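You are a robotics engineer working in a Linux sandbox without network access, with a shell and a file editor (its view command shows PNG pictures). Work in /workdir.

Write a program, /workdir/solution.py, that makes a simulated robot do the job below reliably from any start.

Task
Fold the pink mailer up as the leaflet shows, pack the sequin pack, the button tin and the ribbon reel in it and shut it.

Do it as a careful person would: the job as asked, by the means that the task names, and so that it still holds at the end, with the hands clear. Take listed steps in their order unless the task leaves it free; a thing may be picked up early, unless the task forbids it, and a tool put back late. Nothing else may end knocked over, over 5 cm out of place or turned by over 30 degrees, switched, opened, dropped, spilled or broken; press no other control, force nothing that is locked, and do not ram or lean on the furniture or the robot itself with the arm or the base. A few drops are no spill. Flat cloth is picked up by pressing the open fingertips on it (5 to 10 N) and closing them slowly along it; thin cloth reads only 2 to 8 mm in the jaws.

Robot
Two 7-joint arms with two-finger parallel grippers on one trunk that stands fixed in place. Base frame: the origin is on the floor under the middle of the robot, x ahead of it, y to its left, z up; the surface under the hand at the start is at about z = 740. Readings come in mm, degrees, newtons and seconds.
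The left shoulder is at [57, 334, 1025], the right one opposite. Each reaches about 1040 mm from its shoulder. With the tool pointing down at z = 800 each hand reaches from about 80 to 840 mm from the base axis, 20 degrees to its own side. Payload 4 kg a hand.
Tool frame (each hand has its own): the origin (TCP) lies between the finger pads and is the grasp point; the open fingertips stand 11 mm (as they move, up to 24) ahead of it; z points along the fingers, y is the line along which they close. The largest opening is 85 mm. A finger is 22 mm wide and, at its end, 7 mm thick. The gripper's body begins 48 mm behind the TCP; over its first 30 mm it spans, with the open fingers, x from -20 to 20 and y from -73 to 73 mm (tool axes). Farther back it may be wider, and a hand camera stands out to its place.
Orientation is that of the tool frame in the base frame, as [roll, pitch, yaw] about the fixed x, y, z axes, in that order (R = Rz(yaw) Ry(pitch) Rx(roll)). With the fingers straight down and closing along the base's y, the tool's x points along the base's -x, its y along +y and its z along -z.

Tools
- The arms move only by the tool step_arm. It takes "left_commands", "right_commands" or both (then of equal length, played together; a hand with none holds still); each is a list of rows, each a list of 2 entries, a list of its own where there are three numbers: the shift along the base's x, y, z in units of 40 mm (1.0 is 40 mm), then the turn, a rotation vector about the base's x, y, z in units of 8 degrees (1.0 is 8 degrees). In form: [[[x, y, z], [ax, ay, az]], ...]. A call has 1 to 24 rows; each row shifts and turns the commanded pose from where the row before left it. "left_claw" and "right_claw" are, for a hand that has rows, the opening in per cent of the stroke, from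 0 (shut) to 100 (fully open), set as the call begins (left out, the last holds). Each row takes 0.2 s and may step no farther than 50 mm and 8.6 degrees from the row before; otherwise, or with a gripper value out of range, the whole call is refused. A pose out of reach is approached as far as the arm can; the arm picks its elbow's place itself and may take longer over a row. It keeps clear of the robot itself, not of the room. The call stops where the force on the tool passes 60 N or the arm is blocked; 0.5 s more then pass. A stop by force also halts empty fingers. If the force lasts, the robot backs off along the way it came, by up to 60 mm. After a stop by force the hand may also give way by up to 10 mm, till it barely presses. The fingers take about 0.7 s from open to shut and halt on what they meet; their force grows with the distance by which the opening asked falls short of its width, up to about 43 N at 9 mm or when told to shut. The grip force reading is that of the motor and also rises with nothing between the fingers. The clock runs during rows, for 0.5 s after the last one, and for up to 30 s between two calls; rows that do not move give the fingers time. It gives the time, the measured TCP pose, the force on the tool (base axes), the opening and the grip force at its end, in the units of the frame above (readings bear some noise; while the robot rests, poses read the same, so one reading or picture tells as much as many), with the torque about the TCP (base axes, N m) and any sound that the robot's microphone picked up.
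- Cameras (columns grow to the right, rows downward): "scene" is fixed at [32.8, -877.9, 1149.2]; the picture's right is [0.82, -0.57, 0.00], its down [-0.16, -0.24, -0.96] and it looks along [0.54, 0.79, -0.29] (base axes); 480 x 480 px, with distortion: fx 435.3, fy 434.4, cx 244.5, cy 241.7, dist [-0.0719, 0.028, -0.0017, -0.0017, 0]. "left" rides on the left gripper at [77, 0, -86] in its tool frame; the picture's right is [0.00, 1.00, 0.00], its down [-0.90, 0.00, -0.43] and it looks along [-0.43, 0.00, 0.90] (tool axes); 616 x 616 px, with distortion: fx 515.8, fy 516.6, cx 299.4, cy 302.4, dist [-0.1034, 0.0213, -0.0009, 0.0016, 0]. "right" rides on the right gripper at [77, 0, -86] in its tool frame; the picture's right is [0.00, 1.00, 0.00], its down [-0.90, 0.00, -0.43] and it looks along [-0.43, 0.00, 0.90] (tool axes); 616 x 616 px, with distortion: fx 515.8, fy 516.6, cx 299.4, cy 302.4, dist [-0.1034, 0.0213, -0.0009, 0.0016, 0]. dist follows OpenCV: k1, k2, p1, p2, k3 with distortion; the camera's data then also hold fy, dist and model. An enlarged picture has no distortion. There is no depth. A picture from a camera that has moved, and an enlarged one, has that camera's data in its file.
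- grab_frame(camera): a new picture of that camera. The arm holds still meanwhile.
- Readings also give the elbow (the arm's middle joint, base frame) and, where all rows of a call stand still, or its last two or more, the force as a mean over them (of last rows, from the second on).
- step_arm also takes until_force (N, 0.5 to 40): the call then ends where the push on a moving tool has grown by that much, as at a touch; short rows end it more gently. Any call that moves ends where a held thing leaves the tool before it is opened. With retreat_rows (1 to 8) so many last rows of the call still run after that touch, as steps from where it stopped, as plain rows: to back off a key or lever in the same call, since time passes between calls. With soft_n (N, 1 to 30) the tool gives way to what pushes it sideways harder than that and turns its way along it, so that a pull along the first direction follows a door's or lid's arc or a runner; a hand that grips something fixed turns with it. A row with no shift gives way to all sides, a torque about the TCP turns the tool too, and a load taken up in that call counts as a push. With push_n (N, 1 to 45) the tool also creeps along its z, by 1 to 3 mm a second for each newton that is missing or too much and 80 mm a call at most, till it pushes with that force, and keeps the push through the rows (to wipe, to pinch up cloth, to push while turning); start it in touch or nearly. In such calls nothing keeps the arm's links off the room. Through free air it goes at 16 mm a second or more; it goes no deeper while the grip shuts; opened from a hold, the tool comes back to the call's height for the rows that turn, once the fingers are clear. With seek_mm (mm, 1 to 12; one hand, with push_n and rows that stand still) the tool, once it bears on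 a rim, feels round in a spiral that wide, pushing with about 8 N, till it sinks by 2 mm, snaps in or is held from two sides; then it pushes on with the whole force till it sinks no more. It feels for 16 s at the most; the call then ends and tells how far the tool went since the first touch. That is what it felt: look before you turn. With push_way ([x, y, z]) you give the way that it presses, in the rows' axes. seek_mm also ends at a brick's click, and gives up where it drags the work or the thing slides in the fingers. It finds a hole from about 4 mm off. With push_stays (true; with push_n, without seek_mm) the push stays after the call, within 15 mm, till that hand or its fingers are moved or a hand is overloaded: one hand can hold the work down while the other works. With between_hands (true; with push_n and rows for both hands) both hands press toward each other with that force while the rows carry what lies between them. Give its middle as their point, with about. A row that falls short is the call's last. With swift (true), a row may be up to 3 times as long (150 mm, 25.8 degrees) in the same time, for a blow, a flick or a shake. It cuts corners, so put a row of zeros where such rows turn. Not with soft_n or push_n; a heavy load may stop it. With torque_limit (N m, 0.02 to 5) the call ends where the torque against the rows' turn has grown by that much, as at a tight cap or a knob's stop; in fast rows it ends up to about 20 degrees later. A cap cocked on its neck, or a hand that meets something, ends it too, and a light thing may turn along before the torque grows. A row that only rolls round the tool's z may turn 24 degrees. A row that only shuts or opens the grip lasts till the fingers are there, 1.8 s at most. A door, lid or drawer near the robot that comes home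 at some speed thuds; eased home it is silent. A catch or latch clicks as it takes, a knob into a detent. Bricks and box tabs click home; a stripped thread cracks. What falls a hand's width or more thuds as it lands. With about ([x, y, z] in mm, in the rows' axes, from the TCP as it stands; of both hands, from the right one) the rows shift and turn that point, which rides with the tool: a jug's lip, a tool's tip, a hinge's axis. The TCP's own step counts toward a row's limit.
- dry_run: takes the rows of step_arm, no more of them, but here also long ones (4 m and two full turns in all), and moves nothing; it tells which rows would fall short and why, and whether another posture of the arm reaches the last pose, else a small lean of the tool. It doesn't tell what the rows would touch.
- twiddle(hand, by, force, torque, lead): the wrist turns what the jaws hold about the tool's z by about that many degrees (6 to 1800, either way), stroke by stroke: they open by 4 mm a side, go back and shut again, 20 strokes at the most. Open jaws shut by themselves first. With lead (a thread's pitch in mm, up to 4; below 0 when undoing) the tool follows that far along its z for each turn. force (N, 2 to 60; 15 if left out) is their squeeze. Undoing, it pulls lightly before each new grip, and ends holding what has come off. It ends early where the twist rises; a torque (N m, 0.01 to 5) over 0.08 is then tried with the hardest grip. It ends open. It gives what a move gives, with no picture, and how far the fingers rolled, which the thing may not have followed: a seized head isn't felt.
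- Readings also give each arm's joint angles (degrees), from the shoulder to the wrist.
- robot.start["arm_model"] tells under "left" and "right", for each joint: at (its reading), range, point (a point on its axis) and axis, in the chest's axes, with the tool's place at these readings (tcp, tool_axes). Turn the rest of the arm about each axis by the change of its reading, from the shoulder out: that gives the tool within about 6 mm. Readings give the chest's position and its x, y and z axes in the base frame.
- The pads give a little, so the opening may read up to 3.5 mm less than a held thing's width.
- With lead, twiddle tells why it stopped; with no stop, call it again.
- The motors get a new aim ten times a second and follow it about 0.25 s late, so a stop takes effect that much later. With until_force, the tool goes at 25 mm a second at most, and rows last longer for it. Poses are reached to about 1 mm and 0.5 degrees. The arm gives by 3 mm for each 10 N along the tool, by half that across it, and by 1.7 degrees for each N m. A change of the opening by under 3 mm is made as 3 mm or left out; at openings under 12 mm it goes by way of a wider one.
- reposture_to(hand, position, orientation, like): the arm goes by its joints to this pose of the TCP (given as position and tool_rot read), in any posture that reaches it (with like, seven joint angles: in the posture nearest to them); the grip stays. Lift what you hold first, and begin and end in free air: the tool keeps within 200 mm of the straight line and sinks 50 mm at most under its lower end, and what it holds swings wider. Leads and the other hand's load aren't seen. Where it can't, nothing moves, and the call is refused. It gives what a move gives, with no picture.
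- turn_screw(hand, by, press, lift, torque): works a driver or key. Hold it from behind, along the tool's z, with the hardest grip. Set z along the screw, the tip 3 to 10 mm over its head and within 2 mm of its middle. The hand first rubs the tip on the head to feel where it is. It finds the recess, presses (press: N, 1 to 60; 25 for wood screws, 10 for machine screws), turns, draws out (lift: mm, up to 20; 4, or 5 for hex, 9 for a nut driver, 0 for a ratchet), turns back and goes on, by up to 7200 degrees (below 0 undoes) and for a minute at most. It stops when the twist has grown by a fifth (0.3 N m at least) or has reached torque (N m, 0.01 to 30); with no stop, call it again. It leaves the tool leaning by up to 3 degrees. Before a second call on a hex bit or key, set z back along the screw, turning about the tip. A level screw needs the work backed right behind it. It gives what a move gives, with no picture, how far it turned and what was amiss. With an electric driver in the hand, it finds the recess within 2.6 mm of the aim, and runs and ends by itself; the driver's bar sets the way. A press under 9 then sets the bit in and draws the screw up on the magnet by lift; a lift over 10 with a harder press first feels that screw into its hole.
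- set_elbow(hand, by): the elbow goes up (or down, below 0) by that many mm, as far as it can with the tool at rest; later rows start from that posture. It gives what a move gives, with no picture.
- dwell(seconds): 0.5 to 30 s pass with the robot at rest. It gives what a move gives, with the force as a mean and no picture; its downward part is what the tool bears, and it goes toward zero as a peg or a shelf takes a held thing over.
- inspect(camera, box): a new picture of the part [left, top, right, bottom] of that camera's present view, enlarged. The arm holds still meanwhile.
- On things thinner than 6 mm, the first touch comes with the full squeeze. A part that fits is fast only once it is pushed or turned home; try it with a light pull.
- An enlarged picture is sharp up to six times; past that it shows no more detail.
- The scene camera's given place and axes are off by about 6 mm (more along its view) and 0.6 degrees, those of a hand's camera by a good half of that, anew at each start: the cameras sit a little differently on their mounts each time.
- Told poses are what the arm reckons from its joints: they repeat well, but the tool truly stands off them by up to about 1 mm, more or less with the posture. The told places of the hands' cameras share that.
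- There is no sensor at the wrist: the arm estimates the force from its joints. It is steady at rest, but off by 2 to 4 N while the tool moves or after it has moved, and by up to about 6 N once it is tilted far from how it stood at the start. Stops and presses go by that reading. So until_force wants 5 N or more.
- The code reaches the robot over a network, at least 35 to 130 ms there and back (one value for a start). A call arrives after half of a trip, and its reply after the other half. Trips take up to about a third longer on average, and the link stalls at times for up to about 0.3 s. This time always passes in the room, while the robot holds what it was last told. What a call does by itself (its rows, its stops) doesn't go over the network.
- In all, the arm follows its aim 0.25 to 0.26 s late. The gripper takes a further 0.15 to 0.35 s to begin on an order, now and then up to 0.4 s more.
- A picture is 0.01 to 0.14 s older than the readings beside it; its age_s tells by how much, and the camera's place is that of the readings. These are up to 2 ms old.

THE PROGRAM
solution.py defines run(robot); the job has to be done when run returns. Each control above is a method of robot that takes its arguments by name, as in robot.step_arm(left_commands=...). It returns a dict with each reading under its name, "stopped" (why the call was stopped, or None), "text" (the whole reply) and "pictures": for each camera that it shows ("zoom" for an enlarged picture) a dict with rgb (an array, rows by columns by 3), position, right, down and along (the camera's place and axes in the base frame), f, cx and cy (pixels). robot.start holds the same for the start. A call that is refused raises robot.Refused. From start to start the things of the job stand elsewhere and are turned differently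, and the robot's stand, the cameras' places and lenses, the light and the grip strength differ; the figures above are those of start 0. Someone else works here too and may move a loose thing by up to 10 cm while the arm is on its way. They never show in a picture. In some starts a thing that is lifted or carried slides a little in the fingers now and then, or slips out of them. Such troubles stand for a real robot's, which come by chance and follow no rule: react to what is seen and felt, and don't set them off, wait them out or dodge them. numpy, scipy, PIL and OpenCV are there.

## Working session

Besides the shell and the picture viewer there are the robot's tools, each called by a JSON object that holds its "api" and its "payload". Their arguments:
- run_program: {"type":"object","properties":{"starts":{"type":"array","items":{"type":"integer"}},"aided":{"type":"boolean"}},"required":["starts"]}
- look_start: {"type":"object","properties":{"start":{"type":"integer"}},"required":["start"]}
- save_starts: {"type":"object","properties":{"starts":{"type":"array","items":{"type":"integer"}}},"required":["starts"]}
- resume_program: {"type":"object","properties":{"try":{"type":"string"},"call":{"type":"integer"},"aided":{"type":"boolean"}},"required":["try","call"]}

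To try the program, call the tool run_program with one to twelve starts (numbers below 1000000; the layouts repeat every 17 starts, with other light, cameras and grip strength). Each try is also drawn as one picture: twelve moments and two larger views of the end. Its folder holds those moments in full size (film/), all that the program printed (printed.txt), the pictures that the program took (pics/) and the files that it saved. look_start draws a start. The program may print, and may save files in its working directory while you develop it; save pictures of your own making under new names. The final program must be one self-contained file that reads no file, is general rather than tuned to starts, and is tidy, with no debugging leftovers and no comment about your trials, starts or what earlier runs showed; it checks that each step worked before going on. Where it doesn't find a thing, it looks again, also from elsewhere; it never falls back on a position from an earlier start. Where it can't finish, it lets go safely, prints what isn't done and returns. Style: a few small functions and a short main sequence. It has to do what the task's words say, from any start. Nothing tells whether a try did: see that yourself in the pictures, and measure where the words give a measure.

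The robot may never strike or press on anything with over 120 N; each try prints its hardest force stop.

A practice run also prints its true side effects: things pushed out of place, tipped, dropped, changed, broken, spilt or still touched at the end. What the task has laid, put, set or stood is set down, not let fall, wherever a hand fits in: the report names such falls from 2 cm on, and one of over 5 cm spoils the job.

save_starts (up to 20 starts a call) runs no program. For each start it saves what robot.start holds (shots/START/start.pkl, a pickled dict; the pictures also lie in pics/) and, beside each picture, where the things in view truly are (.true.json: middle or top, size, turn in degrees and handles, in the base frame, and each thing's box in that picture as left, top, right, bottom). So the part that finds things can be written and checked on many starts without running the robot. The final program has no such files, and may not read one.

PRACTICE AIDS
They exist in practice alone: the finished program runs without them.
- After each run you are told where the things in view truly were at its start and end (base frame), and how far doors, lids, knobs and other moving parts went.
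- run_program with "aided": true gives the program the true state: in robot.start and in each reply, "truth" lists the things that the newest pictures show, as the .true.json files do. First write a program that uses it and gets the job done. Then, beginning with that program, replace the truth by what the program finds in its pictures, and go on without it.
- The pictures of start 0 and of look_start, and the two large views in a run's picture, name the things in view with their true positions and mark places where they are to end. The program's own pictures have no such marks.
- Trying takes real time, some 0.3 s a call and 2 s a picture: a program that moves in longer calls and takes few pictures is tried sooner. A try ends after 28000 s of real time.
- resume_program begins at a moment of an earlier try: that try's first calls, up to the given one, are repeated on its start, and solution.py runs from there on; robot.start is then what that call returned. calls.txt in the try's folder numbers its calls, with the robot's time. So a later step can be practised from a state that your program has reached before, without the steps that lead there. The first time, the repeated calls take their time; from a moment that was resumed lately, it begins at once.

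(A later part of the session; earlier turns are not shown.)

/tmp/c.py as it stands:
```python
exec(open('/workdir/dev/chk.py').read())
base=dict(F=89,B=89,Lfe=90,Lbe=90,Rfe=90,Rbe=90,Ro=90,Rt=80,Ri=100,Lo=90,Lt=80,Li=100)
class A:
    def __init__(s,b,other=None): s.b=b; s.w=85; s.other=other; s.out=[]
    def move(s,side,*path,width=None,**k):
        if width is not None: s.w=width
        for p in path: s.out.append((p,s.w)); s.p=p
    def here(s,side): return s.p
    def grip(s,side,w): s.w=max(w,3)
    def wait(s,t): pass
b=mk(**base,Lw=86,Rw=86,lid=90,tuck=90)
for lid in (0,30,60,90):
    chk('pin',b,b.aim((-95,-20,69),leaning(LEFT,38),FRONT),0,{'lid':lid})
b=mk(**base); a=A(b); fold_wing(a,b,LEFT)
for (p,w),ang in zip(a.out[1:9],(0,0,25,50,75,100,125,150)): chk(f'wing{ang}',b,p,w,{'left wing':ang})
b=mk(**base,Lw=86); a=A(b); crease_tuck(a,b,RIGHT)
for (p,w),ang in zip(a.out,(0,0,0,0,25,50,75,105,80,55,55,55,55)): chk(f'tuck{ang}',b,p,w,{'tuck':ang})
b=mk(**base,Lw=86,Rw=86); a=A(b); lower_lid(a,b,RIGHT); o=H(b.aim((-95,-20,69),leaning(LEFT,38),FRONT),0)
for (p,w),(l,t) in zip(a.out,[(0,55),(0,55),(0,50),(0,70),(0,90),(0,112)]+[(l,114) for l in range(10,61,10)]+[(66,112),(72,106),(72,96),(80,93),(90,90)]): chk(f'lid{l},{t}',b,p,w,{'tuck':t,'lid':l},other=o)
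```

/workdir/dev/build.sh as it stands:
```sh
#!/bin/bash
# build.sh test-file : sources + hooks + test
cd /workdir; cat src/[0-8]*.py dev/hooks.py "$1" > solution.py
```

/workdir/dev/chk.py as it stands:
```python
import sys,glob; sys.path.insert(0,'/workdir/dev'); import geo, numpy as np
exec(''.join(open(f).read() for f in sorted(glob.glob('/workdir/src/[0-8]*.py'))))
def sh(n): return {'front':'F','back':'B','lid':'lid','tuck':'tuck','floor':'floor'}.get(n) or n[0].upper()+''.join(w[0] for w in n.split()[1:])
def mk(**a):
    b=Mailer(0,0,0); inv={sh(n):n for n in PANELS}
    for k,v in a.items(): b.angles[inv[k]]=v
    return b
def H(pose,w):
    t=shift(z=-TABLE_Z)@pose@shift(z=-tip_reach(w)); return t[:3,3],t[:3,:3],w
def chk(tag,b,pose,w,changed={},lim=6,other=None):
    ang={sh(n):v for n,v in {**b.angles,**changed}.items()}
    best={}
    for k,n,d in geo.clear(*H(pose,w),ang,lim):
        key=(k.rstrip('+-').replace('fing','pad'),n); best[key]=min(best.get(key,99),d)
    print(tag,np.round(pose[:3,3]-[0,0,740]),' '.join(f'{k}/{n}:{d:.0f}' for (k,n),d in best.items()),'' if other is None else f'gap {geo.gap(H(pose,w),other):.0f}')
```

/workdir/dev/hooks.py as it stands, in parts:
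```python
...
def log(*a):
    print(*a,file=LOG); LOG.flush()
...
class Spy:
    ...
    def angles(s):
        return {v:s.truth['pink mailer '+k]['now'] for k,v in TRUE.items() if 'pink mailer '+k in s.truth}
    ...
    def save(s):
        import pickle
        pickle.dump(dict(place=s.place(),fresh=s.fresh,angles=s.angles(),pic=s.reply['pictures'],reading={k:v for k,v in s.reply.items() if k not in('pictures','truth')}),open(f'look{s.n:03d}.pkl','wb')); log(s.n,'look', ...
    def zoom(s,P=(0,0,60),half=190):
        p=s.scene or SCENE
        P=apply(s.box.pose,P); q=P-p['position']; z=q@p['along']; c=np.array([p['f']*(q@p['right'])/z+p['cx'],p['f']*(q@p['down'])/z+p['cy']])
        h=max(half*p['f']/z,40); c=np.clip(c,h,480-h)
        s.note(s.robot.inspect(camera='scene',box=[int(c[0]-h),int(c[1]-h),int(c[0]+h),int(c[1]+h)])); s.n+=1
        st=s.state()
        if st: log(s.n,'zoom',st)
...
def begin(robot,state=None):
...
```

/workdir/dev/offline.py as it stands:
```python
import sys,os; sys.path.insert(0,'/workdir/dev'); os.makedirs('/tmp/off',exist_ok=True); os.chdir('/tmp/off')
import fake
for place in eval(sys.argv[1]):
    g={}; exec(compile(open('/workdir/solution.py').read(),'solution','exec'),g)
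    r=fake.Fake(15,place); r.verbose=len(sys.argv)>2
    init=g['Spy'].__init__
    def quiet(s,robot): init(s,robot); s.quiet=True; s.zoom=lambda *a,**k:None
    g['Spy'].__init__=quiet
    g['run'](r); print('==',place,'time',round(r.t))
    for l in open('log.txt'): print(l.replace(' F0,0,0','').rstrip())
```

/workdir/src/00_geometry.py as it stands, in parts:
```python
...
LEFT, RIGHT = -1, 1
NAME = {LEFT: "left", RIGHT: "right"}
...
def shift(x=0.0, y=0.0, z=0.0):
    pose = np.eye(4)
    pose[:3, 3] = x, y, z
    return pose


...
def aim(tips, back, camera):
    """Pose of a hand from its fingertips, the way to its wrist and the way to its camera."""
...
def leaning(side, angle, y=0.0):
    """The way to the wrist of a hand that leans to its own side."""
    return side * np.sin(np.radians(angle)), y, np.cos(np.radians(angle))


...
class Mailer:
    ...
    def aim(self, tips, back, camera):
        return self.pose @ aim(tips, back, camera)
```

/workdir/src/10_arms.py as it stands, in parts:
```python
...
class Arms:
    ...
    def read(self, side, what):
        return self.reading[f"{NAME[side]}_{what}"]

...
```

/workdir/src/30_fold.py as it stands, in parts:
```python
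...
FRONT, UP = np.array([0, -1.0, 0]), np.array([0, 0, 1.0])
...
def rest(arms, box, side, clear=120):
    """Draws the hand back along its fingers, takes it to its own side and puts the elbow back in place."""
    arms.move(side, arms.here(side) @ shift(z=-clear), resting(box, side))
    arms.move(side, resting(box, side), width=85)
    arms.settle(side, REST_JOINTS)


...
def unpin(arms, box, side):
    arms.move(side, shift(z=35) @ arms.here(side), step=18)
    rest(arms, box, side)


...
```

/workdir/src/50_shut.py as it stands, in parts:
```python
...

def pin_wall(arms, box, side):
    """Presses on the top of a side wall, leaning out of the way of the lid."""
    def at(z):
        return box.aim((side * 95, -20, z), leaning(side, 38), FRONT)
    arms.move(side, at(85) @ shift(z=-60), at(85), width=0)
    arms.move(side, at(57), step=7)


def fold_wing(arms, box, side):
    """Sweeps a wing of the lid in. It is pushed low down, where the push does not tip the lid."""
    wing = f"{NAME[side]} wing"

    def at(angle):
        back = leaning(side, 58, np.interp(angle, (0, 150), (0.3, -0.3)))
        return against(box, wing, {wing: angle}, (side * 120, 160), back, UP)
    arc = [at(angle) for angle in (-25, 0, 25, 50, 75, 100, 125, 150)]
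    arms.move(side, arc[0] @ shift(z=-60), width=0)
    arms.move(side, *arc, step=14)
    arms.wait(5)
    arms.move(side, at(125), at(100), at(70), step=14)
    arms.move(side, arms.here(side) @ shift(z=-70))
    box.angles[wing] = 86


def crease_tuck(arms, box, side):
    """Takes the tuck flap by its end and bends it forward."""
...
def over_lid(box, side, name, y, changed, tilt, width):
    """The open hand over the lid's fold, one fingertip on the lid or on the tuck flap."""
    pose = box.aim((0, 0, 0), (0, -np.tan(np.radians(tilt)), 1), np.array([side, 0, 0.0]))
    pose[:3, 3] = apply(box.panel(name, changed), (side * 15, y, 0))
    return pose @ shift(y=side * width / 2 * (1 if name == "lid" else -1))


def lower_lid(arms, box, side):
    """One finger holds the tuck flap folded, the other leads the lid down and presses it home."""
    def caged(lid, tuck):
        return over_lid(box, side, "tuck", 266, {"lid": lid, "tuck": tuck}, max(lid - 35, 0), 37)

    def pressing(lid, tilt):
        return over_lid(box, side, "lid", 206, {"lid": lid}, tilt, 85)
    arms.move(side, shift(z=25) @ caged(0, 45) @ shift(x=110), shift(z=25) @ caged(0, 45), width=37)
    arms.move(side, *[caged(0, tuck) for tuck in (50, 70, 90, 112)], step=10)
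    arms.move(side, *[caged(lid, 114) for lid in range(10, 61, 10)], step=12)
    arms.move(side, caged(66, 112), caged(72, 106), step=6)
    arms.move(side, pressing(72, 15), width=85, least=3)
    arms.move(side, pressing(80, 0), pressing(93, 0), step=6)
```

```bash
cd /workdir && sed -i 's/return box.aim((side \* 95, -20, z), leaning(side, 38), FRONT)/return box.aim((side * 95.5, -12, z), leaning(side, 38), FRONT)/; s/(side \* 15, y, 0))/(0, y, 0))/' src/50_shut.py && cat > dev/t4.py <<'EOF'
look=true_look
def run(robot):
    spy,arms,box=begin(robot)
    box.angles.update(front=89,back=89)
    if not spy.truth:
        for s in NAME: rest(arms,box,s,0)
    look(arms,box,RIGHT)
    pin_wall(arms,box,RIGHT); fold_wing(arms,box,LEFT); rest(arms,box,LEFT,0); look(arms,box,LEFT); log('STAGE wingL',spy.n)
    pin_wall(arms,box,LEFT); unpin(arms,box,RIGHT); look(arms,box,RIGHT)
    crease_tuck(arms,box,RIGHT); rest(arms,box,RIGHT,0); look(arms,box,RIGHT); log('STAGE tuck',spy.n)
    fold_wing(arms,box,RIGHT); rest(arms,box,RIGHT,0); look(arms,box,RIGHT); log('STAGE wingR',spy.n)
    lower_lid(arms,box,RIGHT); spy.zoom(); log('STAGE lid',spy.n)
    arms.wait(3); unpin(arms,box,RIGHT); look(arms,box,RIGHT); unpin(arms,box,LEFT); arms.wait(5); look(arms,box,LEFT); spy.zoom()
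EOF
dev/build.sh dev/t4.py && python3 dev/offline.py "[(510,120,-90),(539,-7,-94)]" | cut -c1-200; cat dev/fake.py
```

```text
== (510, 120, -90) time 126
STAGE wingL 15
16 pin_wall t35 l(-96,-12,85) w0.0  left j7=7
22 crease_tuck t49 r(190,64,266) w40.0  right fast=28 right j5=6
23 crease_tuck t50 r(126,63,237) w40.0  right j5=6
24 crease_tuck t52 r(62,63,208)  right j5=7
STAGE tuck 33
STAGE wingR 41
42 lower_lid t92 r(47,6,206) w37.0  right j7=0 right fast=26 right SHORT=78
43 lower_lid t93 r(66,48,179) w37.0  right SHORT=109 right j7=0
44 lower_lid t95 r(117,68,107)  right SHORT=178 right j7=0 right j6=0
45 lower_lid t98 r(0,-26,102)  right SHORT=174 right j7=0 right j6=0
48 lower_lid t103 r(29,-45,53)  right j7=2 right SHORT=50
STAGE lid 48
50 unpin t107 r(25,-53,88)  right SHORT=48 right j7=2
51 rest t112 r(106,-101,172)  right SHORT=370 right j7=2 right fast=73 right j5=2 right j4=0
52 rest t113 r(96,-90,153)  right SHORT=210 right j4=0
53 rest t114 r(96,-90,152) w85.0  right SHORT=210 right j4=0
56 rest t120 l(-225,-20,200)  left j7=5
== (539, -7, -94) time 130
STAGE wingL 16
STAGE tuck 34
STAGE wingR 42
STAGE lid 49
52 rest t114 r(231,-65,169)  right j7=0 right SHORT=69
53 rest t115 r(243,-71,163)  right SHORT=80 right j7=0
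54 rest t116 r(243,-71,163) w85.0  right SHORT=80 right j7=0
"""kinematic stand-in for the robot: reach, joint margins, hand-hand gap"""
import sys,os,pickle,numpy as np
sys.path.insert(0,'/workdir/dev'); import geo
from scipy.spatial.transform import Rotation as Rot
class Refused(Exception): pass
class Fake:
    Refused=Refused
    def __init__(s,start,place):
        d=pickle.load(open(f'/workdir/shots/{start}/start.pkl','rb')); s.place=place
        s.q={h:np.array(d[h+'_joint angles'],float) for h in ('left','right')}; s.w={h:85. for h in s.q}; s.t=0
        s.cmd={h:geo.fk(h,s.q[h])[:2] for h in s.q}; s.start=s.reply(); s.start['pictures']=d['pictures']; s.verbose=False; s.bad=[]; s.worst={}; s.gaps=True; s.trace=[]
    def reply(s,text=''):
        r={'stopped':None,'text':text,'time':s.t}
        for h in s.q:
            p,R=geo.fk(h,s.q[h])[:2]
            r.update({h+'_position':p,h+'_tool_rot':Rot.from_matrix(R).as_euler('xyz',degrees=True),h+'_force':np.zeros(3),h+'_gripper_width':s.w[h],h+'_joint angles':s.q[h].copy()})
        return r
    def step_arm(s,**kw):
        H=[h for h in s.q if h+'_commands' in kw]; notes={}
        for h in H:
            if h+'_claw' in kw: assert 0<=kw[h+'_claw']<=100.001; s.w[h]=kw[h+'_claw']*.85
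        N=len(kw[H[0]+'_commands']); assert 1<=N<=24
        for i in range(N):
            for h in H:
                d,a=map(np.array,kw[h+'_commands'][i]); assert np.linalg.norm(d)*40<=50 and np.linalg.norm(a)*8<=8.6
                p,R=s.cmd[h]; s.cmd[h]=p+40*d,Rot.from_rotvec(a*8,degrees=True).as_matrix()@R
                q,e,ea=geo.ik(h,s.q[h],*s.cmd[h]); dq=np.abs(q-s.q[h]).max(); s.q[h]=q
                if e>1 or ea>1: notes[h+' SHORT']=max(notes.get(h+' SHORT',0),round(e+ea))
                m=geo.margin(h,q)
                s.worst[h]=min(s.worst.get(h,99),m.min()-e-ea)
                if m.min()<8: k=f'{h} j{m.argmin()+1}'; notes[k]=min(notes.get(k,99),round(m.min()))
                if dq>25: notes[h+' fast']=max(notes.get(h+' fast',0),round(dq))
                P=geo.fk(h,q)[2]
                if P[3:,2].min()<740+62: notes[h+' low']=round(P[3:,2].min()-740)
            if s.gaps and (i%2==0 or i==N-1):
                a,b=[(*s.cmd[h],s.w[h]) for h in s.q]
                if np.linalg.norm(a[0]-b[0])<330:
                    g=geo.gap(a,b)
                    if g<22: notes['gap']=min(notes.get('gap',99),round(g))
            s.trace.append({h:(*s.cmd[h],s.w[h]) for h in s.q}|{'moving':H})
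        s.t+=0.2*N+0.6
        t=' '.join(f'{k}={v}' for k,v in notes.items())
        if s.verbose: t+=' q '+' '.join(str(np.round(s.q[h]).astype(int)) for h in H)
        return s.reply(t or 'time')
    def reposture_to(s,hand,position,orientation,like):
        s.cmd[hand]=np.array(position),Rot.from_euler('xyz',orientation,degrees=True).as_matrix()
        s.q[hand]=geo.ik(hand,like,*s.cmd[hand],it=40)[0]; s.t+=2; return s.reply('time')
    def dwell(s,seconds): s.t+=seconds; return s.reply('time')
```

```bash
cd /workdir && python3 - <<'EOF'
s=open('src/50_shut.py').read()
s=s.replace("np.array([side, 0, 0.0]))","np.array([-side, 0, 0.0]))").replace("(0, y, 0))","(side * 20, y, 0))")
s=s.replace('shift(y=side * width / 2 * (1 if name == "lid" else -1))','shift(y=side * width / 2 * (-1 if name == "lid" else 1))').replace("@ shift(x=110)","@ shift(x=-110)")
open('src/50_shut.py','w').write(s)
EOF
python3 /tmp/c.py | tail -17; dev/build.sh dev/t4.py && python3 dev/offline.py "[(510,120,-90),(500,60,-90),(539,-7,-94)]" | cut -c1-200
```

```text
lid0,55 [130.  61. 226.]  gap inf
lid0,55 [ 20.  61. 226.]  gap inf
lid0,50 [ 20.  59. 199.] pad/tuck:-1 gap inf
lid0,70 [ 20.  53. 191.] pad/tuck:-1 gap inf
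lid0,90 [ 20.  51. 181.] pad/tuck:-0 gap inf
lid0,112 [ 20.  52. 170.] pad/tuck:0 gap inf
lid10,114 [ 20.  35. 162.] pad/tuck:0 gap 96
lid20,114 [ 20.  19. 153.] pad/lid:6 pad/tuck:-0 gap 84
lid30,114 [ 20.   4. 142.] pad/lid:3 pad/tuck:-0 gap 71
lid40,114 [ 20.  -8. 129.] pad/lid:1 pad/tuck:-0 gap 59
lid50,114 [ 20. -18. 116.] pad/lid:1 pad/tuck:-0 gap 48
lid60,114 [ 20. -26. 102.] pad/lid:1 pad/tuck:0 gap 43
lid66,112 [ 20. -31.  93.] pad/lid:1 pad/tuck:-0 gap 49
lid72,106 [ 20. -36.  83.] pad/lid:0 pad/tuck:0 gap 61
lid72,96 [ 20. -60.  82.] pad/lid:-0 gap 47
lid80,93 [ 20. -65.  82.] pad/lid:0 gap 32
lid90,90 [ 20. -66.  63.] pad/lid:-1 gap 33
== (510, 120, -90) time 118
STAGE wingL 15
16 pin_wall t35 l(-96,-12,85) w0.0  left j7=7
22 crease_tuck t49 r(190,64,266) w40.0  right fast=28 right j5=6
23 crease_tuck t50 r(126,63,237) w40.0  right j5=6
24 crease_tuck t52 r(62,63,208)  right j5=7
STAGE tuck 33
STAGE wingR 41
STAGE lid 47
54 rest t113 l(-225,-20,200)  left j7=5
== (500, 60, -90) time 118
STAGE wingL 15
26 crease_tuck t56 r(62,33,172)  right fast=30
STAGE tuck 33
STAGE wingR 41
STAGE lid 47
== (539, -7, -94) time 123
STAGE wingL 16
STAGE tuck 34
STAGE wingR 42
STAGE lid 48
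```

{"api": "resume_program", "payload": {"try": "024_start15", "call": 173, "aided": true}}

```text
start 15: the program ran to its end; ended at 451 s after 61 calls; force stops 1, the hardest at 63 N; side effects: none; picture: runs/025_start15/film.png
truly, at the start (base frame, mm): pink mailer middle [530.0, -3.0, 741.0], turned -94.0 degrees; sequin pack middle [460.0, 423.0, 748.0], turned 19.0 degrees; pink mailer inside top [534.0, -4.0, 743.0], turned -94.0 degrees; button tin middle [371.0, -319.0, 748.0], turned 6.0 degrees; ribbon reel middle [487.0, -328.0, 748.0], turned 5.0 degrees; pink mailer left inner wall middle [544.0, 195.0, 741.0], turned to 0.0 degrees (shut 90.0, open 0.0); pink mailer left wall top middle [542.0, 161.0, 741.0], turned to 0.0 degrees (shut 90.0, open 0.0); pink mailer left outer wall middle [539.0, 126.0, 741.0], turned to -0.0 degrees (shut 90.0, open 0.0); pink mailer left front ear middle [450.0, 124.0, 741.0], turned to -0.0 degrees (shut 90.0, open 0.0); pink mailer left back ear middle [627.0, 111.0, 741.0], turned to 0.0 degrees (shut 90.0, open 0.0); pink mailer right inner wall middle [516.0, -202.0, 741.0], turned to 0.0 degrees (shut 90.0, open 0.0); pink mailer front wall middle [440.0, 3.0, 741.0], turned to 0.0 degrees (shut 90.0, open 0.0); pink mailer right wall top middle [518.0, -168.0, 741.0], turned to 0.0 degrees (shut 90.0, open 0.0); pink mailer right outer wall middle [521.0, -133.0, 741.0], turned to -0.0 degrees (shut 90.0, open 0.0); pink mailer left lid wing middle [717.0, 94.0, 741.0], turned to 0.0 degrees (shut 90.0, open 0.0); pink mailer right front ear middle [432.0, -118.0, 741.0], turned to -0.0 degrees (shut 90.0, open 0.0)
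truly, at the end (base frame, mm): pink mailer middle [453.0, -10.0, 741.0], turned -137.0 degrees; button tin middle [371.0, -319.0, 748.0], turned 6.0 degrees; ribbon reel middle [487.0, -328.0, 748.0], turned 5.0 degrees; pink mailer right lid wing middle [387.0, -101.0, 851.0], turned to 1.1 degrees (shut 90.0, open 0.0); pink mailer right wall top middle [383.0, -75.0, 804.0], turned to 94.3 degrees (shut 90.0, open 0.0); pink mailer left lid wing middle [521.0, 47.0, 837.0], turned to 87.0 degrees (shut 90.0, open 0.0); pink mailer tuck flap middle [427.0, 19.0, 893.0], turned to 60.1 degrees (shut 90.0, open 0.0); pink mailer right outer wall middle [381.0, -77.0, 773.0], turned to 89.6 degrees (shut 90.0, open 0.0); pink mailer left wall top middle [523.0, 55.0, 805.0], turned to 81.2 degrees (shut 90.0, open 0.0); pink mailer right inner wall middle [386.0, -72.0, 773.0], turned to 85.0 degrees (shut 90.0, open 0.0); pink mailer right front ear middle [361.0, -50.0, 772.0], turned to 89.5 degrees (shut 90.0, open 0.0); pink mailer lid middle [469.0, -27.0, 850.0], turned to 35.8 degrees (shut 90.0, open 0.0); pink mailer left outer wall middle [526.0, 57.0, 773.0], turned to 89.6 degrees (shut 90.0, open 0.0); pink mailer left inner wall middle [520.0, 52.0, 775.0], turned to 98.1 degrees (shut 90.0, open 0.0); pink mailer front wall middle [413.0, 34.0, 773.0], turned to 89.3 degrees (shut 90.0, open 0.0); pink mailer back wall middle [493.0, -53.0, 773.0], turned to 91.2 degrees (shut 90.0, open 0.0)
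truly, parts that move: pink mailer left inner wall turns from 90 (shut) to 0 (open) degrees: 0 at the start, 0 to 99.3 on the way, 98.1 at the end; pink mailer left wall top turns from 90 (shut) to 0 (open) degrees: 0 at the start, 0 to 81.2 on the way, 81.2 at the end; pink mailer left outer wall turns from 90 (shut) to 0 (open) degrees: -0 at the start, -0 to 90.4 on the way, 89.6 at the end; pink mailer left front ear turns from 90 (shut) to 0 (open) degrees: -0 at the start, -0 to 90.1 on the way, 89.5 at the end; pink mailer left back ear turns from 90 (shut) to 0 (open) degrees: 0 at the start, 0 to 90 on the way, 89.5 at the end; pink mailer right inner wall turns from 90 (shut) to 0 (open) degrees: 0 at the start, 0 to 110.2 on the way, 85 at the end; pink mailer front wall turns from 90 (shut) to 0 (open) degrees: 0 at the start, 0 to 92.3 on the way, 89.3 at the end; pink mailer right wall top turns from 90 (shut) to 0 (open) degrees: 0 at the start, 0 to 94.5 on the way, 94.3 at the end
```

```bash
cd /workdir && cat runs/025_start15/log.txt | cut -c1-200
```

```text
1 look M539,-7,741,-94,0 Lt=80 Li=99 Lo=90 Lw=5 Lfe=90 Lbe=90 Rt=82 Ri=97 Ro=90 Rw=1 Rfe=90 Rbe=90
2 pin_wall t337 l(-226,-21,200) F1,-0,1 r(95,-12,86) F2,-0,1 w0.0 F=89 B=89
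3 pin_wall t338 r(95,-12,66) F5,-3,19 M539,-6,741,-94,0
4 fold_wing t340 l(-159,105,132) F0,1,1 w0.0 
5 fold_wing t344 l(-63,36,103) F-2,1,-0 M539,-6,742,-94,0 lid=-2 Lw=147
6 fold_wing t350 M540,-6,742,-94,0 Lw=146
7 fold_wing t351 l(-106,32,103) F2,1,0 M540,-6,741,-94,0 Lw=84
8 fold_wing t352 l(-165,33,141) F-0,1,-0 
9 rest t354 l(-225,-20,200) F0,1,-1 
10 rest t355 l(-226,-20,200) F0,0,1 w85.1 
11 rest t356 l(-226,-20,200) F0,0,0 
12 look 
STAGE wingL 12
13 pin_wall t359 l(-96,-12,85) F-0,1,0 w0.0 
14 pin_wall t360 l(-97,-11,65) F-5,-3,18 
15 unpin t361 r(96,-12,94) F2,-0,0 
16 rest t365 r(225,-20,201) F2,-0,0 
17 rest t366 r(225,-20,201) F2,0,0 w84.8 
18 rest t367 r(225,-20,200) F2,0,0 
19 look 
20 crease_tuck t374 r(189,65,267) F2,-0,1 w39.5 M540,-7,741,-94,0
21 crease_tuck t375 r(125,65,237) F2,-1,2 w39.5 
22 crease_tuck t376 r(61,64,210) F2,-1,0 
23 crease_tuck t378 r(61,63,209) F0,-0,-1 w3.1 lid=-1
24 crease_tuck t382 l(-96,-12,57) F-2,2,-0 r(64,35,173) F3,-1,4 M552,-14,742,-93,1 lid=5 tuck=98
25 crease_tuck t383 M552,-13,742,-93,1
26 crease_tuck t385 r(63,40,197) F5,1,1 M553,-12,742,-92,0 B=90 tuck=47
27 crease_tuck t388 r(61,38,198) F1,-0,1 w30.0 M551,-16,741,-93,0 lid=2
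28 crease_tuck t390 r(189,-25,182) F0,1,1 
29 rest t393 r(224,-21,201) F0,0,1 
30 rest t395 r(224,-21,201) F3,-0,2 w85.1 
31 rest t396 r(225,-20,200) F2,0,2 
32 look 
STAGE tuck 32
33 fold_wing t398 r(159,103,134) F3,0,1 w0.0 
34 fold_wing t402 r(63,34,101) F2,-1,2 M467,-26,741,-134,0 B=91 Rw=12
35 fold_wing t407 
36 fold_wing t409 r(106,30,101) F2,-0,0 
37 fold_wing t410 r(166,32,139) F2,-0,2 
38 rest t411 r(226,-20,200) F3,-0,1 
39 rest t413 r(225,-19,200) F3,0,0 w85.1 
40 rest t414 r(225,-20,200) F2,1,1 
41 look 
STAGE wingR 41
42 lower_lid t417 r(20,53,225) F-1,0,1 w36.7 
43 lower_lid t419 r(19,44,171) F1,-1,5 M467,-26,742,-134,0 lid=4 tuck=103
44 lower_lid t422 r(19,-30,100) F-2,-2,3 M469,-28,741,-134,0 lid=59 Lw=88 Rt=94 Rw=-4
45 lower_lid t424 r(19,-35,94) F4,3,29 M469,-28,744,-134,2 F=91 lid=60 tuck=106 Rw=-5
46 lower_lid t426 r(18,-57,92) F4,6,24 w85.7 M469,-28,741,-134,0 F=85 lid=61 tuck=98
47 lower_lid t427 r(15,-56,99) F-0,1,2 M466,-22,741,-135,0 F=89 lid=60 tuck=60 stopped in row 6 (right hand): the force on the tool passed its limit at 63 N (the readings are from after the stop); the
STAGE lid 48
49 run t431 
50 unpin t432 r(15,-57,134) F1,-1,-0 M453,-10,741,-137,0 lid=36 Lw=87 Rw=1
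51 rest t435 r(164,-34,214) F-1,-0,-1  right hand out of reach, approached as far as the arm can: row 8 (row 8: joint 4 at its end (1 is at the shoulder); short by 28.0 mm and 6.0 degrees)
52 rest t437 r(165,-34,214) F-1,0,-1 w85.1  right hand out of reach, approached as far as the arm can: row 1 (row 1: joint 4 at its end (1 is at the shoulder); short by 32.0 mm and 7.0 degrees)
53 rest t439 r(165,-34,214) F0,1,-2 
54 look 
55 unpin t440 l(-129,-17,92) F0,0,-2 
56 rest t443 l(-220,-26,198) F0,0,-1 Ri=85 left hand out of reach, approached as far as the arm can: row 11 (row 11: joint 6 at its end (1 is at the shoulder); short by 9.0 mm and 7.0 degrees)
57 rest t444 l(-226,-25,204) F0,1,-0 w80.4  left hand out of reach, approached as far as the arm can: row 1 (row 1: joint 6 at its end (1 is at the shoulder); short by 8.0 mm and 5.0 degrees)
58 rest t445 l(-228,-26,205) F-1,1,-1 
59 run t451 
60 look 
```

```bash
cd /workdir && python3 - <<'EOF'
s=open('src/50_shut.py').read()
a=s.index('def pin_wall'); b=s.index('def fold_wing')
s=s[:a]+'''def clamp_wall(arms, box, side):
    """Pinches a side wall and holds the tray down by it."""
    def at(z):
        return box.aim((side * 95, -15, z), (0, -0.1, 1), FRONT)
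    arms.move(side, at(130), at(85), width=32)
    arms.move(side, at(45), step=20)
    arms.grip(side, 0)
    arms.move(side, at(39), step=6)


def pin_wall(arms, box, side):
    """Presses on the outer edge of a side wall, out of the way of the lid. The edge lies between the fingertips."""
    def at(x, z):
        return box.aim((side * x, -10, z), leaning(side, 42), FRONT)
    arms.move(side, at(150, 140), at(101, 72), width=6.5)
    arms.move(side, at(97, 67), at(93, 53), step=5)


'''+s[b:]
open('src/50_shut.py','w').write(s)
EOF
cat > dev/t4.py <<'EOF'
look=true_look
def run(robot):
    spy,arms,box=begin(robot)
    box.angles.update(front=89,back=89)
    if not spy.truth:
        for s in NAME: rest(arms,box,s,0)
    look(arms,box,RIGHT)
    S=RIGHT
    clamp_wall(arms,box,-S); look(arms,box,S)
    crease_tuck(arms,box,S); rest(arms,box,S,0); look(arms,box,S); log('STAGE tuck',spy.n)
    fold_wing(arms,box,S); rest(arms,box,S,0); look(arms,box,S); log('STAGE wing1',spy.n)
    pin_wall(arms,box,S); arms.grip(-S,32); rest(arms,box,-S,90); look(arms,box,-S); log('STAGE swap',spy.n)
    fold_wing(arms,box,-S); rest(arms,box,-S,0); look(arms,box,-S); log('STAGE wing2',spy.n)
    lower_lid(arms,box,-S); spy.zoom(); log('STAGE lid',spy.n)
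    arms.wait(3); unpin(arms,box,-S); look(arms,box,-S); unpin(arms,box,S); arms.wait(5); look(arms,box,S); spy.zoom()
EOF
dev/build.sh dev/t4.py && python3 dev/offline.py "[(510,120,-90),(500,60,-90),(539,-7,-94)]" | cut -c1-200
```

```text
== (510, 120, -90) time 121
11 crease_tuck t24 r(190,64,266) w40.0  right fast=28 right j5=6
12 crease_tuck t25 r(126,63,237) w40.0  right j5=6
13 crease_tuck t26 r(62,63,208)  right j5=7
STAGE tuck 22
STAGE wing1 30
STAGE swap 35
STAGE wing2 42
46 lower_lid t97 l(-20,-36,83)  left fast=28
47 lower_lid t98 l(-20,-60,82) w85.0  left fast=33
STAGE lid 48
== (500, 60, -90) time 119
15 crease_tuck t31 r(62,33,172)  right fast=30
STAGE tuck 22
STAGE wing1 30
STAGE swap 35
STAGE wing2 42
47 lower_lid t98 l(-20,-60,82) w85.0  left fast=41
STAGE lid 48
== (539, -7, -94) time 126
STAGE tuck 22
STAGE wing1 30
STAGE swap 36
STAGE wing2 44
49 lower_lid t102 l(-20,-60,82) w85.0  left fast=27
STAGE lid 50
```

{"api": "resume_program", "payload": {"try": "024_start15", "call": 173, "aided": true}}

```text
start 15: the program ran to its end; ended at 454 s after 64 calls; force stops 0; side effects: none; picture: runs/026_start15/film.png
truly, at the start (base frame, mm): pink mailer middle [530.0, -3.0, 741.0], turned -94.0 degrees; sequin pack middle [460.0, 423.0, 748.0], turned 19.0 degrees; pink mailer inside top [534.0, -4.0, 743.0], turned -94.0 degrees; button tin middle [371.0, -319.0, 748.0], turned 6.0 degrees; ribbon reel middle [487.0, -328.0, 748.0], turned 5.0 degrees; pink mailer left inner wall middle [544.0, 195.0, 741.0], turned to 0.0 degrees (shut 90.0, open 0.0); pink mailer left wall top middle [542.0, 161.0, 741.0], turned to 0.0 degrees (shut 90.0, open 0.0); pink mailer left outer wall middle [539.0, 126.0, 741.0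], turned to -0.0 degrees (shut 90.0, open 0.0); pink mailer left front ear middle [450.0, 124.0, 741.0], turned to -0.0 degrees (shut 90.0, open 0.0); pink mailer left back ear middle [627.0, 111.0, 741.0], turned to 0.0 degrees (shut 90.0, open 0.0); pink mailer right inner wall middle [516.0, -202.0, 741.0], turned to 0.0 degrees (shut 90.0, open 0.0); pink mailer front wall middle [440.0, 3.0, 741.0], turned to 0.0 degrees (shut 90.0, open 0.0); pink mailer right wall top middle [518.0, -168.0, 741.0], turned to 0.0 degrees (shut 90.0, open 0.0); pink mailer right outer wall middle [521.0, -133.0, 741.0], turned to -0.0 degrees (shut 90.0, open 0.0); pink mailer left lid wing middle [717.0, 94.0, 741.0], turned to 0.0 degrees (shut 90.0, open 0.0); pink mailer right front ear middle [432.0, -118.0, 741.0], turned to -0.0 degrees (shut 90.0, open 0.0)
truly, at the end (base frame, mm): pink mailer middle [541.0, -5.0, 741.0], turned -94.0 degrees; sequin pack middle [460.0, 423.0, 748.0], turned 19.0 degrees; button tin middle [371.0, -319.0, 748.0], turned 6.0 degrees; ribbon reel middle [487.0, -328.0, 748.0], turned 5.0 degrees; pink mailer left wall top middle [548.0, 90.0, 805.0], turned to 81.3 degrees (shut 90.0, open 0.0); pink mailer right wall top middle [533.0, -99.0, 804.0], turned to 93.2 degrees (shut 90.0, open 0.0); pink mailer left outer wall middle [548.0, 94.0, 773.0], turned to 89.6 degrees (shut 90.0, open 0.0); pink mailer right outer wall middle [533.0, -103.0, 773.0], turned to 89.6 degrees (shut 90.0, open 0.0); pink mailer right lid wing middle [534.0, -92.0, 780.0], turned to 88.0 degrees (shut 90.0, open 0.0); pink mailer left lid wing middle [547.0, 83.0, 780.0], turned to 89.0 degrees (shut 90.0, open 0.0); pink mailer left inner wall middle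 [547.0, 87.0, 775.0], turned to 98.0 degrees (shut 90.0, open 0.0); pink mailer right inner wall middle [534.0, -96.0, 773.0], turned to 87.2 degrees (shut 90.0, open 0.0); pink mailer lid middle [541.0, -5.0, 803.0], turned to 90.0 degrees (shut 90.0, open 0.0); pink mailer tuck flap middle [484.0, 0.0, 774.0], turned to 89.6 degrees (shut 90.0, open 0.0); pink mailer front wall middle [481.0, 0.0, 773.0], turned to 89.2 degrees (shut 90.0, open 0.0); pink mailer back wall middle [599.0, -9.0, 773.0], turned to 91.1 degrees (shut 90.0, open 0.0)
truly, parts that move: pink mailer left inner wall turns from 90 (shut) to 0 (open) degrees: 0 at the start, 0 to 99.5 on the way, 98 at the end; pink mailer left wall top turns from 90 (shut) to 0 (open) degrees: 0 at the start, 0 to 81.3 on the way, 81.3 at the end; pink mailer left outer wall turns from 90 (shut) to 0 (open) degrees: -0 at the start, -0 to 90.4 on the way, 89.6 at the end; pink mailer left front ear turns from 90 (shut) to 0 (open) degrees: -0 at the start, -0 to 90 on the way, 89.5 at the end; pink mailer left back ear turns from 90 (shut) to 0 (open) degrees: 0 at the start, 0 to 90 on the way, 89.5 at the end; pink mailer right inner wall turns from 90 (shut) to 0 (open) degrees: 0 at the start, 0 to 97.2 on the way, 87.2 at the end; pink mailer front wall turns from 90 (shut) to 0 (open) degrees: 0 at the start, 0 to 89.6 on the way, 89.2 at the end; pink mailer right wall top turns from 90 (shut) to 0 (open) degrees: 0 at the start, 0 to 93.2 on the way, 93.2 at the end
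```

```bash
cd /workdir && cat runs/026_start15/log.txt | grep -v ' rest t' | cut -c1-200
```

```text
1 look M539,-7,741,-94,0 Lt=80 Li=99 Lo=90 Lw=5 Lfe=90 Rt=82 Ri=97 Ro=90 Rw=1 Rfe=90 Rbe=90
2 clamp_wall t337 l(-94,-15,85) F-1,-1,0 w31.6 r(224,-19,200) F1,-0,1 F=89 B=89 Lbe=90
3 clamp_wall t338 l(-95,-15,45) F-0,0,0 
4 clamp_wall t340 l(-95,-15,45) F-0,0,-1 w9.5 M539,-7,742,-94,0
5 clamp_wall t341 l(-95,-15,44) F-1,-2,8 M540,-7,741,-94,0
6 look 
7 crease_tuck t346 r(189,63,266) F1,-1,1 w39.5 
8 crease_tuck t348 r(125,63,237) F2,-0,1 w39.5 
9 crease_tuck t349 r(62,63,208) F2,1,1 
10 crease_tuck t352 r(61,62,208) F-1,1,1 w2.8 M540,-7,742,-94,0
11 crease_tuck t355 l(-94,-14,41) F0,1,3 r(62,34,173) F0,-1,4 M542,-8,742,-94,1 tuck=104
12 crease_tuck t357 
13 crease_tuck t359 r(62,38,196) F-0,-2,0 M540,-8,742,-94,0 tuck=54
14 crease_tuck t360 r(63,38,197) F1,-0,0 w30.0 M540,-6,742,-94,0
15 crease_tuck t363 r(190,-25,181) F2,-0,1 M540,-7,741,-94,0
19 look 
STAGE tuck 19
20 fold_wing t370 r(159,105,133) F2,-1,0 w0.0 
21 fold_wing t374 r(64,34,102) F4,-2,1 M542,-5,742,-93,1 lid=-1 Rw=139
22 fold_wing t380 M542,-5,743,-93,1
23 fold_wing t382 r(106,31,103) F1,1,1 M540,-7,742,-94,0 Rw=81
24 fold_wing t383 r(164,32,139) F2,0,1 B=90
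28 look 
STAGE wing1 28
29 pin_wall t391 r(102,-10,71) F0,1,1 w5.9 M540,-7,741,-94,0
30 pin_wall t392 r(96,-9,62) F10,-3,22 Rt=88 Ri=92
31 run t394 l(-95,-16,39) F-1,1,0 w31.6 M540,-6,741,-94,0
35 look 
STAGE swap 35
36 fold_wing t402 l(-159,105,132) F0,1,-1 w0.0 Ri=91
37 fold_wing t406 l(-62,35,103) F-2,-0,0 Lw=148
38 fold_wing t412 M541,-5,741,-94,0 Lw=146
39 fold_wing t413 l(-106,31,103) F1,2,0 Lt=81 Lw=85
40 fold_wing t414 l(-166,34,141) F1,1,-1 
44 look 
STAGE wing2 44
45 lower_lid t420 l(-20,59,226) F-1,0,-1 w36.7 
46 lower_lid t422 l(-20,50,173) F-0,-0,6 lid=2 tuck=103
47 lower_lid t425 l(-19,-27,101) F0,2,2 lid=56 tuck=112 Lw=88 Rt=93 Ri=87 Rw=89
48 lower_lid t427 l(-20,-37,83) F-1,1,3 lid=68 tuck=106
49 lower_lid t429 l(-20,-62,82) F-1,1,-1 w85.1 tuck=104
50 lower_lid t431 l(-19,-67,64) F-0,1,3 lid=90 tuck=90
STAGE lid 51
52 run t434 
53 unpin t435 l(-20,-67,99) F-1,-0,-0 
57 look 
58 unpin t442 r(96,-11,87) F2,-1,1 
62 run t454 
63 look 
```

```bash
cd /workdir && ls runs/026_start15/pics | tail -8; cat dev/sheet.py; python3 - <<'EOF'
from PIL import Image
import glob
f=sorted(glob.glob('/workdir/runs/026_start15/pics/*.png'))[-4:]
ims=[Image.open(x).resize((450,450)) for x in f]
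o=Image.new('RGB',(900,900))
for i,m in enumerate(ims): o.paste(m,(i%2*450,i//2*450))
o.save('/workdir/dev/a.png'); print(f)
EOF
```

```text
271_zoom.json
271_zoom.png
278_left.json
278_left.png
284_right.json
284_right.png
285_zoom.json
285_zoom.png
import sys,glob,cv2,numpy as np
# sheet.py run [cols] [size] [pattern] [slice]
run=sorted(glob.glob('runs/*'))[-1] if sys.argv[1]=='last' else glob.glob('runs/'+sys.argv[1]+'*')[0]
cols=int(sys.argv[2]) if len(sys.argv)>2 else 3; size=int(sys.argv[3]) if len(sys.argv)>3 else 480
pat=sys.argv[4] if len(sys.argv)>4 else 'pics/*.png'
fs=[f for f in sorted(glob.glob(run+'/'+pat)) if 'pics/000_' not in f]
if len(sys.argv)>5: fs=eval('fs['+sys.argv[5]+']') if ':' in sys.argv[5] else [fs[int(i)] for i in sys.argv[5].split(',')]
ims=[]
for f in fs:
    im=cv2.imread(f); im=cv2.resize(im,(size,size),interpolation=cv2.INTER_AREA)
    im=(255*(im/255.)**0.75).astype(np.uint8)
    cv2.putText(im,f.split('/')[-1][:-4],(4,14),0,0.5,(0,255,255),1); ims.append(im)
while len(ims)%cols: ims.append(np.zeros_like(ims[0]))
cv2.imwrite('dev/a.png',np.vstack([np.hstack(ims[i:i+cols]) for i in range(0,len(ims),cols)]))
print(run,len(fs))
['/workdir/runs/026_start15/pics/271_zoom.png', '/workdir/runs/026_start15/pics/278_left.png', '/workdir/runs/026_start15/pics/284_right.png', '/workdir/runs/026_start15/pics/285_zoom.png']
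```

View /workdir/dev/a.png

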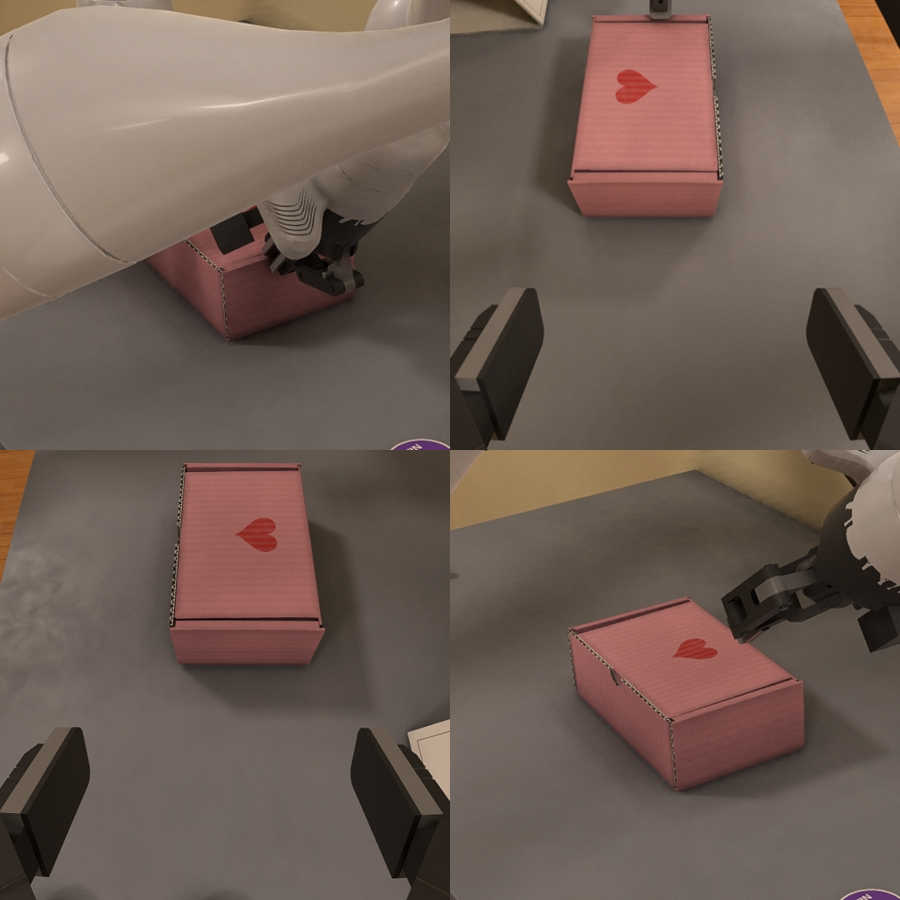

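```bash
cd /workdir
cat dev/layouts.py | head -50; cat dev/util.py | head -40; python3 - <<'EOF'
import json
for s in range(17):
    d=json.load(open(f'/workdir/shots/{s}/pics/000_scene.true.json'))
    d=d if isinstance(d,list) else d['things']
    o={t['name']:t for t in d}
    print(s,*[f"{k.split()[-1]} {o[k]['centre']} {o[k]['yaw']:.0f} {o[k]['size'] if s in(1,5,9) else ''}" for k in('pink mailer','sequin pack','button tin','ribbon reel') if k in o])
EOF
```

```text
import json,glob,numpy as np,cv2,sys
sys.path.insert(0,'/workdir/dev')
from util import *; import geo
def truth(s):
    T={}
    for f in glob.glob(f'/workdir/shots/{s}/pics/*.true.json'):
        d=json.load(open(f))
        for t in (d if isinstance(d,list) else d['things']): T[t['name']]=t
    return T
if __name__=='__main__':
  ims=[]
  for s in range(17):
    T=truth(s); sc=0.27
    X,Y=np.meshgrid(np.arange(760,-760,-1/sc),np.arange(1050,150,-1/sc))
    P=np.stack([Y,X,np.full_like(X,740)],-1); im=np.zeros(P.shape,np.uint8)
    for c in ('scene','left','right'):
        p=loadpic(f'shots/{s}/pics/000_{c}.png'); uv=project(p,P).astype(np.float32)
        q=P-p['position']; ok=(q@p['along']>0.72*np.linalg.norm(q,axis=-1))&(uv.min(-1)>0)&(uv.max(-1)<len(p['rgb']))
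        if c!='scene': ok&=uv[...,1]<480
        im[ok]=cv2.remap(p['rgb'],uv[...,0],uv[...,1],1)[ok]
    im=np.ascontiguousarray((255*(im[:,:,::-1]/255.)**0.7).astype(np.uint8))
    pr=lambda p:np.c_[(760-np.atleast_2d(p)[:,1])*sc,(1050-np.atleast_2d(p)[:,0])*sc].astype(np.int32)
    m=T['pink mailer']; R=geo.rod(np.array([0,0,1.]),np.radians(m['yaw']))[:2,:2]
    for n,v in geo.PAN.items(): cv2.polylines(im,[pr(np.array(v[3])@R.T+m['centre'][:2])],True,(255,0,255),1)
    for n in ('sequin pack','button tin','ribbon reel'): cv2.circle(im,tuple(map(int,pr(T[n]['centre'])[0])),8,(0,255,255),1)
    if 'leaflet' in T:
        l=T['leaflet']; print(s,l['centre'],l['size'],l['yaw']); R=geo.rod(np.array([0,0,1.]),np.radians(l['yaw']))[:2,:2]
        cv2.polylines(im,[pr((np.array([(-1,-1),(1,-1),(1,1),(-1,1)])*l['size'][:2]/2)@R.T+l['centre'][:2])],True,(0,255,0),1)
    for x in (300,500,700): cv2.line(im,(0,int((1050-x)*sc)),(12,int((1050-x)*sc)),(255,255,255),1)
    cv2.line(im,(int(760*sc),230),(int(760*sc),243),(255,255,255),1)
    cv2.putText(im,str(s),(4,16),0,0.6,(255,255,255),2); ims.append(im)
  while len(ims)%4: ims.append(0*ims[0])
  cv2.imwrite('dev/a.png',np.vstack([np.hstack(ims[i:i+4]) for i in range(0,len(ims),4)]))
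import cv2, json, numpy as np
def loadpic(path):
    d=json.load(open(path.replace('.png','.json')))
    for k in ('position','right','down','along'): d[k]=np.array(d[k],float)
    d['rgb']=cv2.imread(path)[:,:,::-1].copy()
    return d
def project(p,P):
    P=np.asarray(P,float); q=P-p['position']
    z=q@p['along']; x=q@p['right']/z; y=q@p['down']/z
    if 'dist' in p:
        k1,k2,p1,p2,k3=p['dist']; r2=x*x+y*y; g=1+k1*r2+k2*r2*r2
        x,y=x*g+2*p1*x*y+p2*(r2+2*x*x), y*g+p1*(r2+2*y*y)+2*p2*x*y
    return np.stack([p['f']*x+p['cx'],p.get('fy',p['f'])*y+p['cy']],-1)
def rect(p,c,yaw,z,xr,yr,s):
    a=np.radians(yaw); ex=np.array([np.cos(a),np.sin(a),0]); ey=np.array([-np.sin(a),np.cos(a),0])
    X,Y=np.meshgrid(np.arange(xr[0],xr[1],1/s),np.arange(yr[1],yr[0],-1/s))
    P=np.array([c[0],c[1],z])+X[...,None]*ex+Y[...,None]*ey
    uv=project(p,P).astype(np.float32)
    return cv2.remap(p['rgb'],uv[...,0],uv[...,1],cv2.INTER_CUBIC)
0 mailer [502.0, 138.0, 741.0] -97  pack [353.0, 312.0, 748.0] 96  tin [445.0, -260.0, 748.0] -128  reel [389.0, -141.0, 748.0] -46 
1 mailer [551.0, 77.0, 741.0] 165 [196.0, 118.0, 3.0] pack [450.0, 492.0, 748.0] -110 [75.0, 40.0, 16.0] tin [433.0, -359.0, 748.0] -130 [51.0, 51.0, 17.0] reel [392.0, -248.0, 748.0] 143 [52.0, 52.0, 17.0]
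2 mailer [493.0, 138.0, 741.0] -61  pack [626.0, 483.0, 748.0] -155  tin [616.0, -294.0, 748.0] 105  reel [567.0, -201.0, 748.0] 65 
3 mailer [386.0, 39.0, 741.0] -50  pack [411.0, 376.0, 748.0] -15  tin [488.0, -383.0, 748.0] -92  reel [326.0, -193.0, 748.0] 113 
4 mailer [565.0, -21.0, 741.0] -78  pack [630.0, 325.0, 748.0] 54  tin [616.0, -397.0, 748.0] -35  reel [716.0, -214.0, 748.0] 41 
5 mailer [478.0, -63.0, 741.0] -44 [196.0, 118.0, 3.0] pack [541.0, 281.0, 748.0] -155 [75.0, 40.0, 16.0] tin [423.0, -355.0, 748.0] -60 [51.0, 51.0, 17.0] reel [384.0, -262.0, 748.0] 114 [52.0, 52.0, 17.0]
6 mailer [458.0, 122.0, 741.0] -114  pack [465.0, 469.0, 748.0] 137  tin [476.0, -306.0, 748.0] -144  reel [294.0, -208.0, 748.0] 9 
7 mailer [597.0, 58.0, 741.0] 128  pack [522.0, 323.0, 748.0] 134  tin [483.0, -467.0, 748.0] 8  reel [429.0, -342.0, 748.0] 82 
8 mailer [564.0, 41.0, 741.0] 11  pack [321.0, 197.0, 748.0] 119  tin [415.0, -100.0, 748.0] -74  reel [446.0, -438.0, 748.0] -155 
9 mailer [518.0, 134.0, 742.0] -113 [196.0, 118.0, 3.0] pack [586.0, 413.0, 748.0] 8 [75.0, 40.0, 16.0] tin [462.0, -208.0, 748.0] -126 [51.0, 51.0, 17.0] reel [567.0, -233.0, 748.0] 110 [52.0, 52.0, 17.0]
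10 mailer [447.0, -32.0, 741.0] -57  pack [580.0, 270.0, 748.0] 122  tin [343.0, -387.0, 748.0] -178  reel [325.0, -310.0, 748.0] 119 
11 mailer [435.0, 40.0, 741.0] -103  pack [408.0, 338.0, 748.0] 160  tin [372.0, -260.0, 748.0] -61  reel [478.0, -236.0, 748.0] 131 
12 mailer [489.0, 87.0, 741.0] 165  pack [324.0, 274.0, 748.0] 64  tin [273.0, -185.0, 748.0] 52  reel [433.0, -253.0, 748.0] -156 
13 mailer [450.0, -106.0, 741.0] -99  pack [648.0, 205.0, 748.0] -165  tin [464.0, -458.0, 748.0] -153  reel [568.0, -389.0, 748.0] 111 
14 mailer [470.0, 36.0, 741.0] -60  pack [475.0, 312.0, 748.0] 57  tin [443.0, -291.0, 748.0] 111  reel [395.0, -147.0, 748.0] -130 
15 mailer [530.0, -3.0, 741.0] -94  pack [460.0, 423.0, 748.0] 19  tin [371.0, -319.0, 748.0] 6  reel [487.0, -328.0, 748.0] 5 
16 mailer [511.0, 93.0, 741.0] -108  pack [467.0, 370.0, 748.0] 110  tin [361.0, -182.0, 748.0] -154  reel [467.0, -316.0, 748.0] -16 
```

```bash
cd /workdir && python3 - <<'EOF'
import cv2,numpy as np
ims=[]
for s in range(12):
    for c in ('left','right'):
        im=cv2.resize(cv2.imread(f'shots/{s}/pics/000_{c}.png'),(220,220),interpolation=cv2.INTER_AREA); cv2.putText(im,f'{s}{c[0]}',(4,14),0,0.5,(0,255,255),1); ims.append(im)
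cv2.imwrite('dev/a.png',np.vstack([np.hstack(ims[i:i+6]) for i in range(0,24,6)]))
EOF
```

```text
(no output)
```

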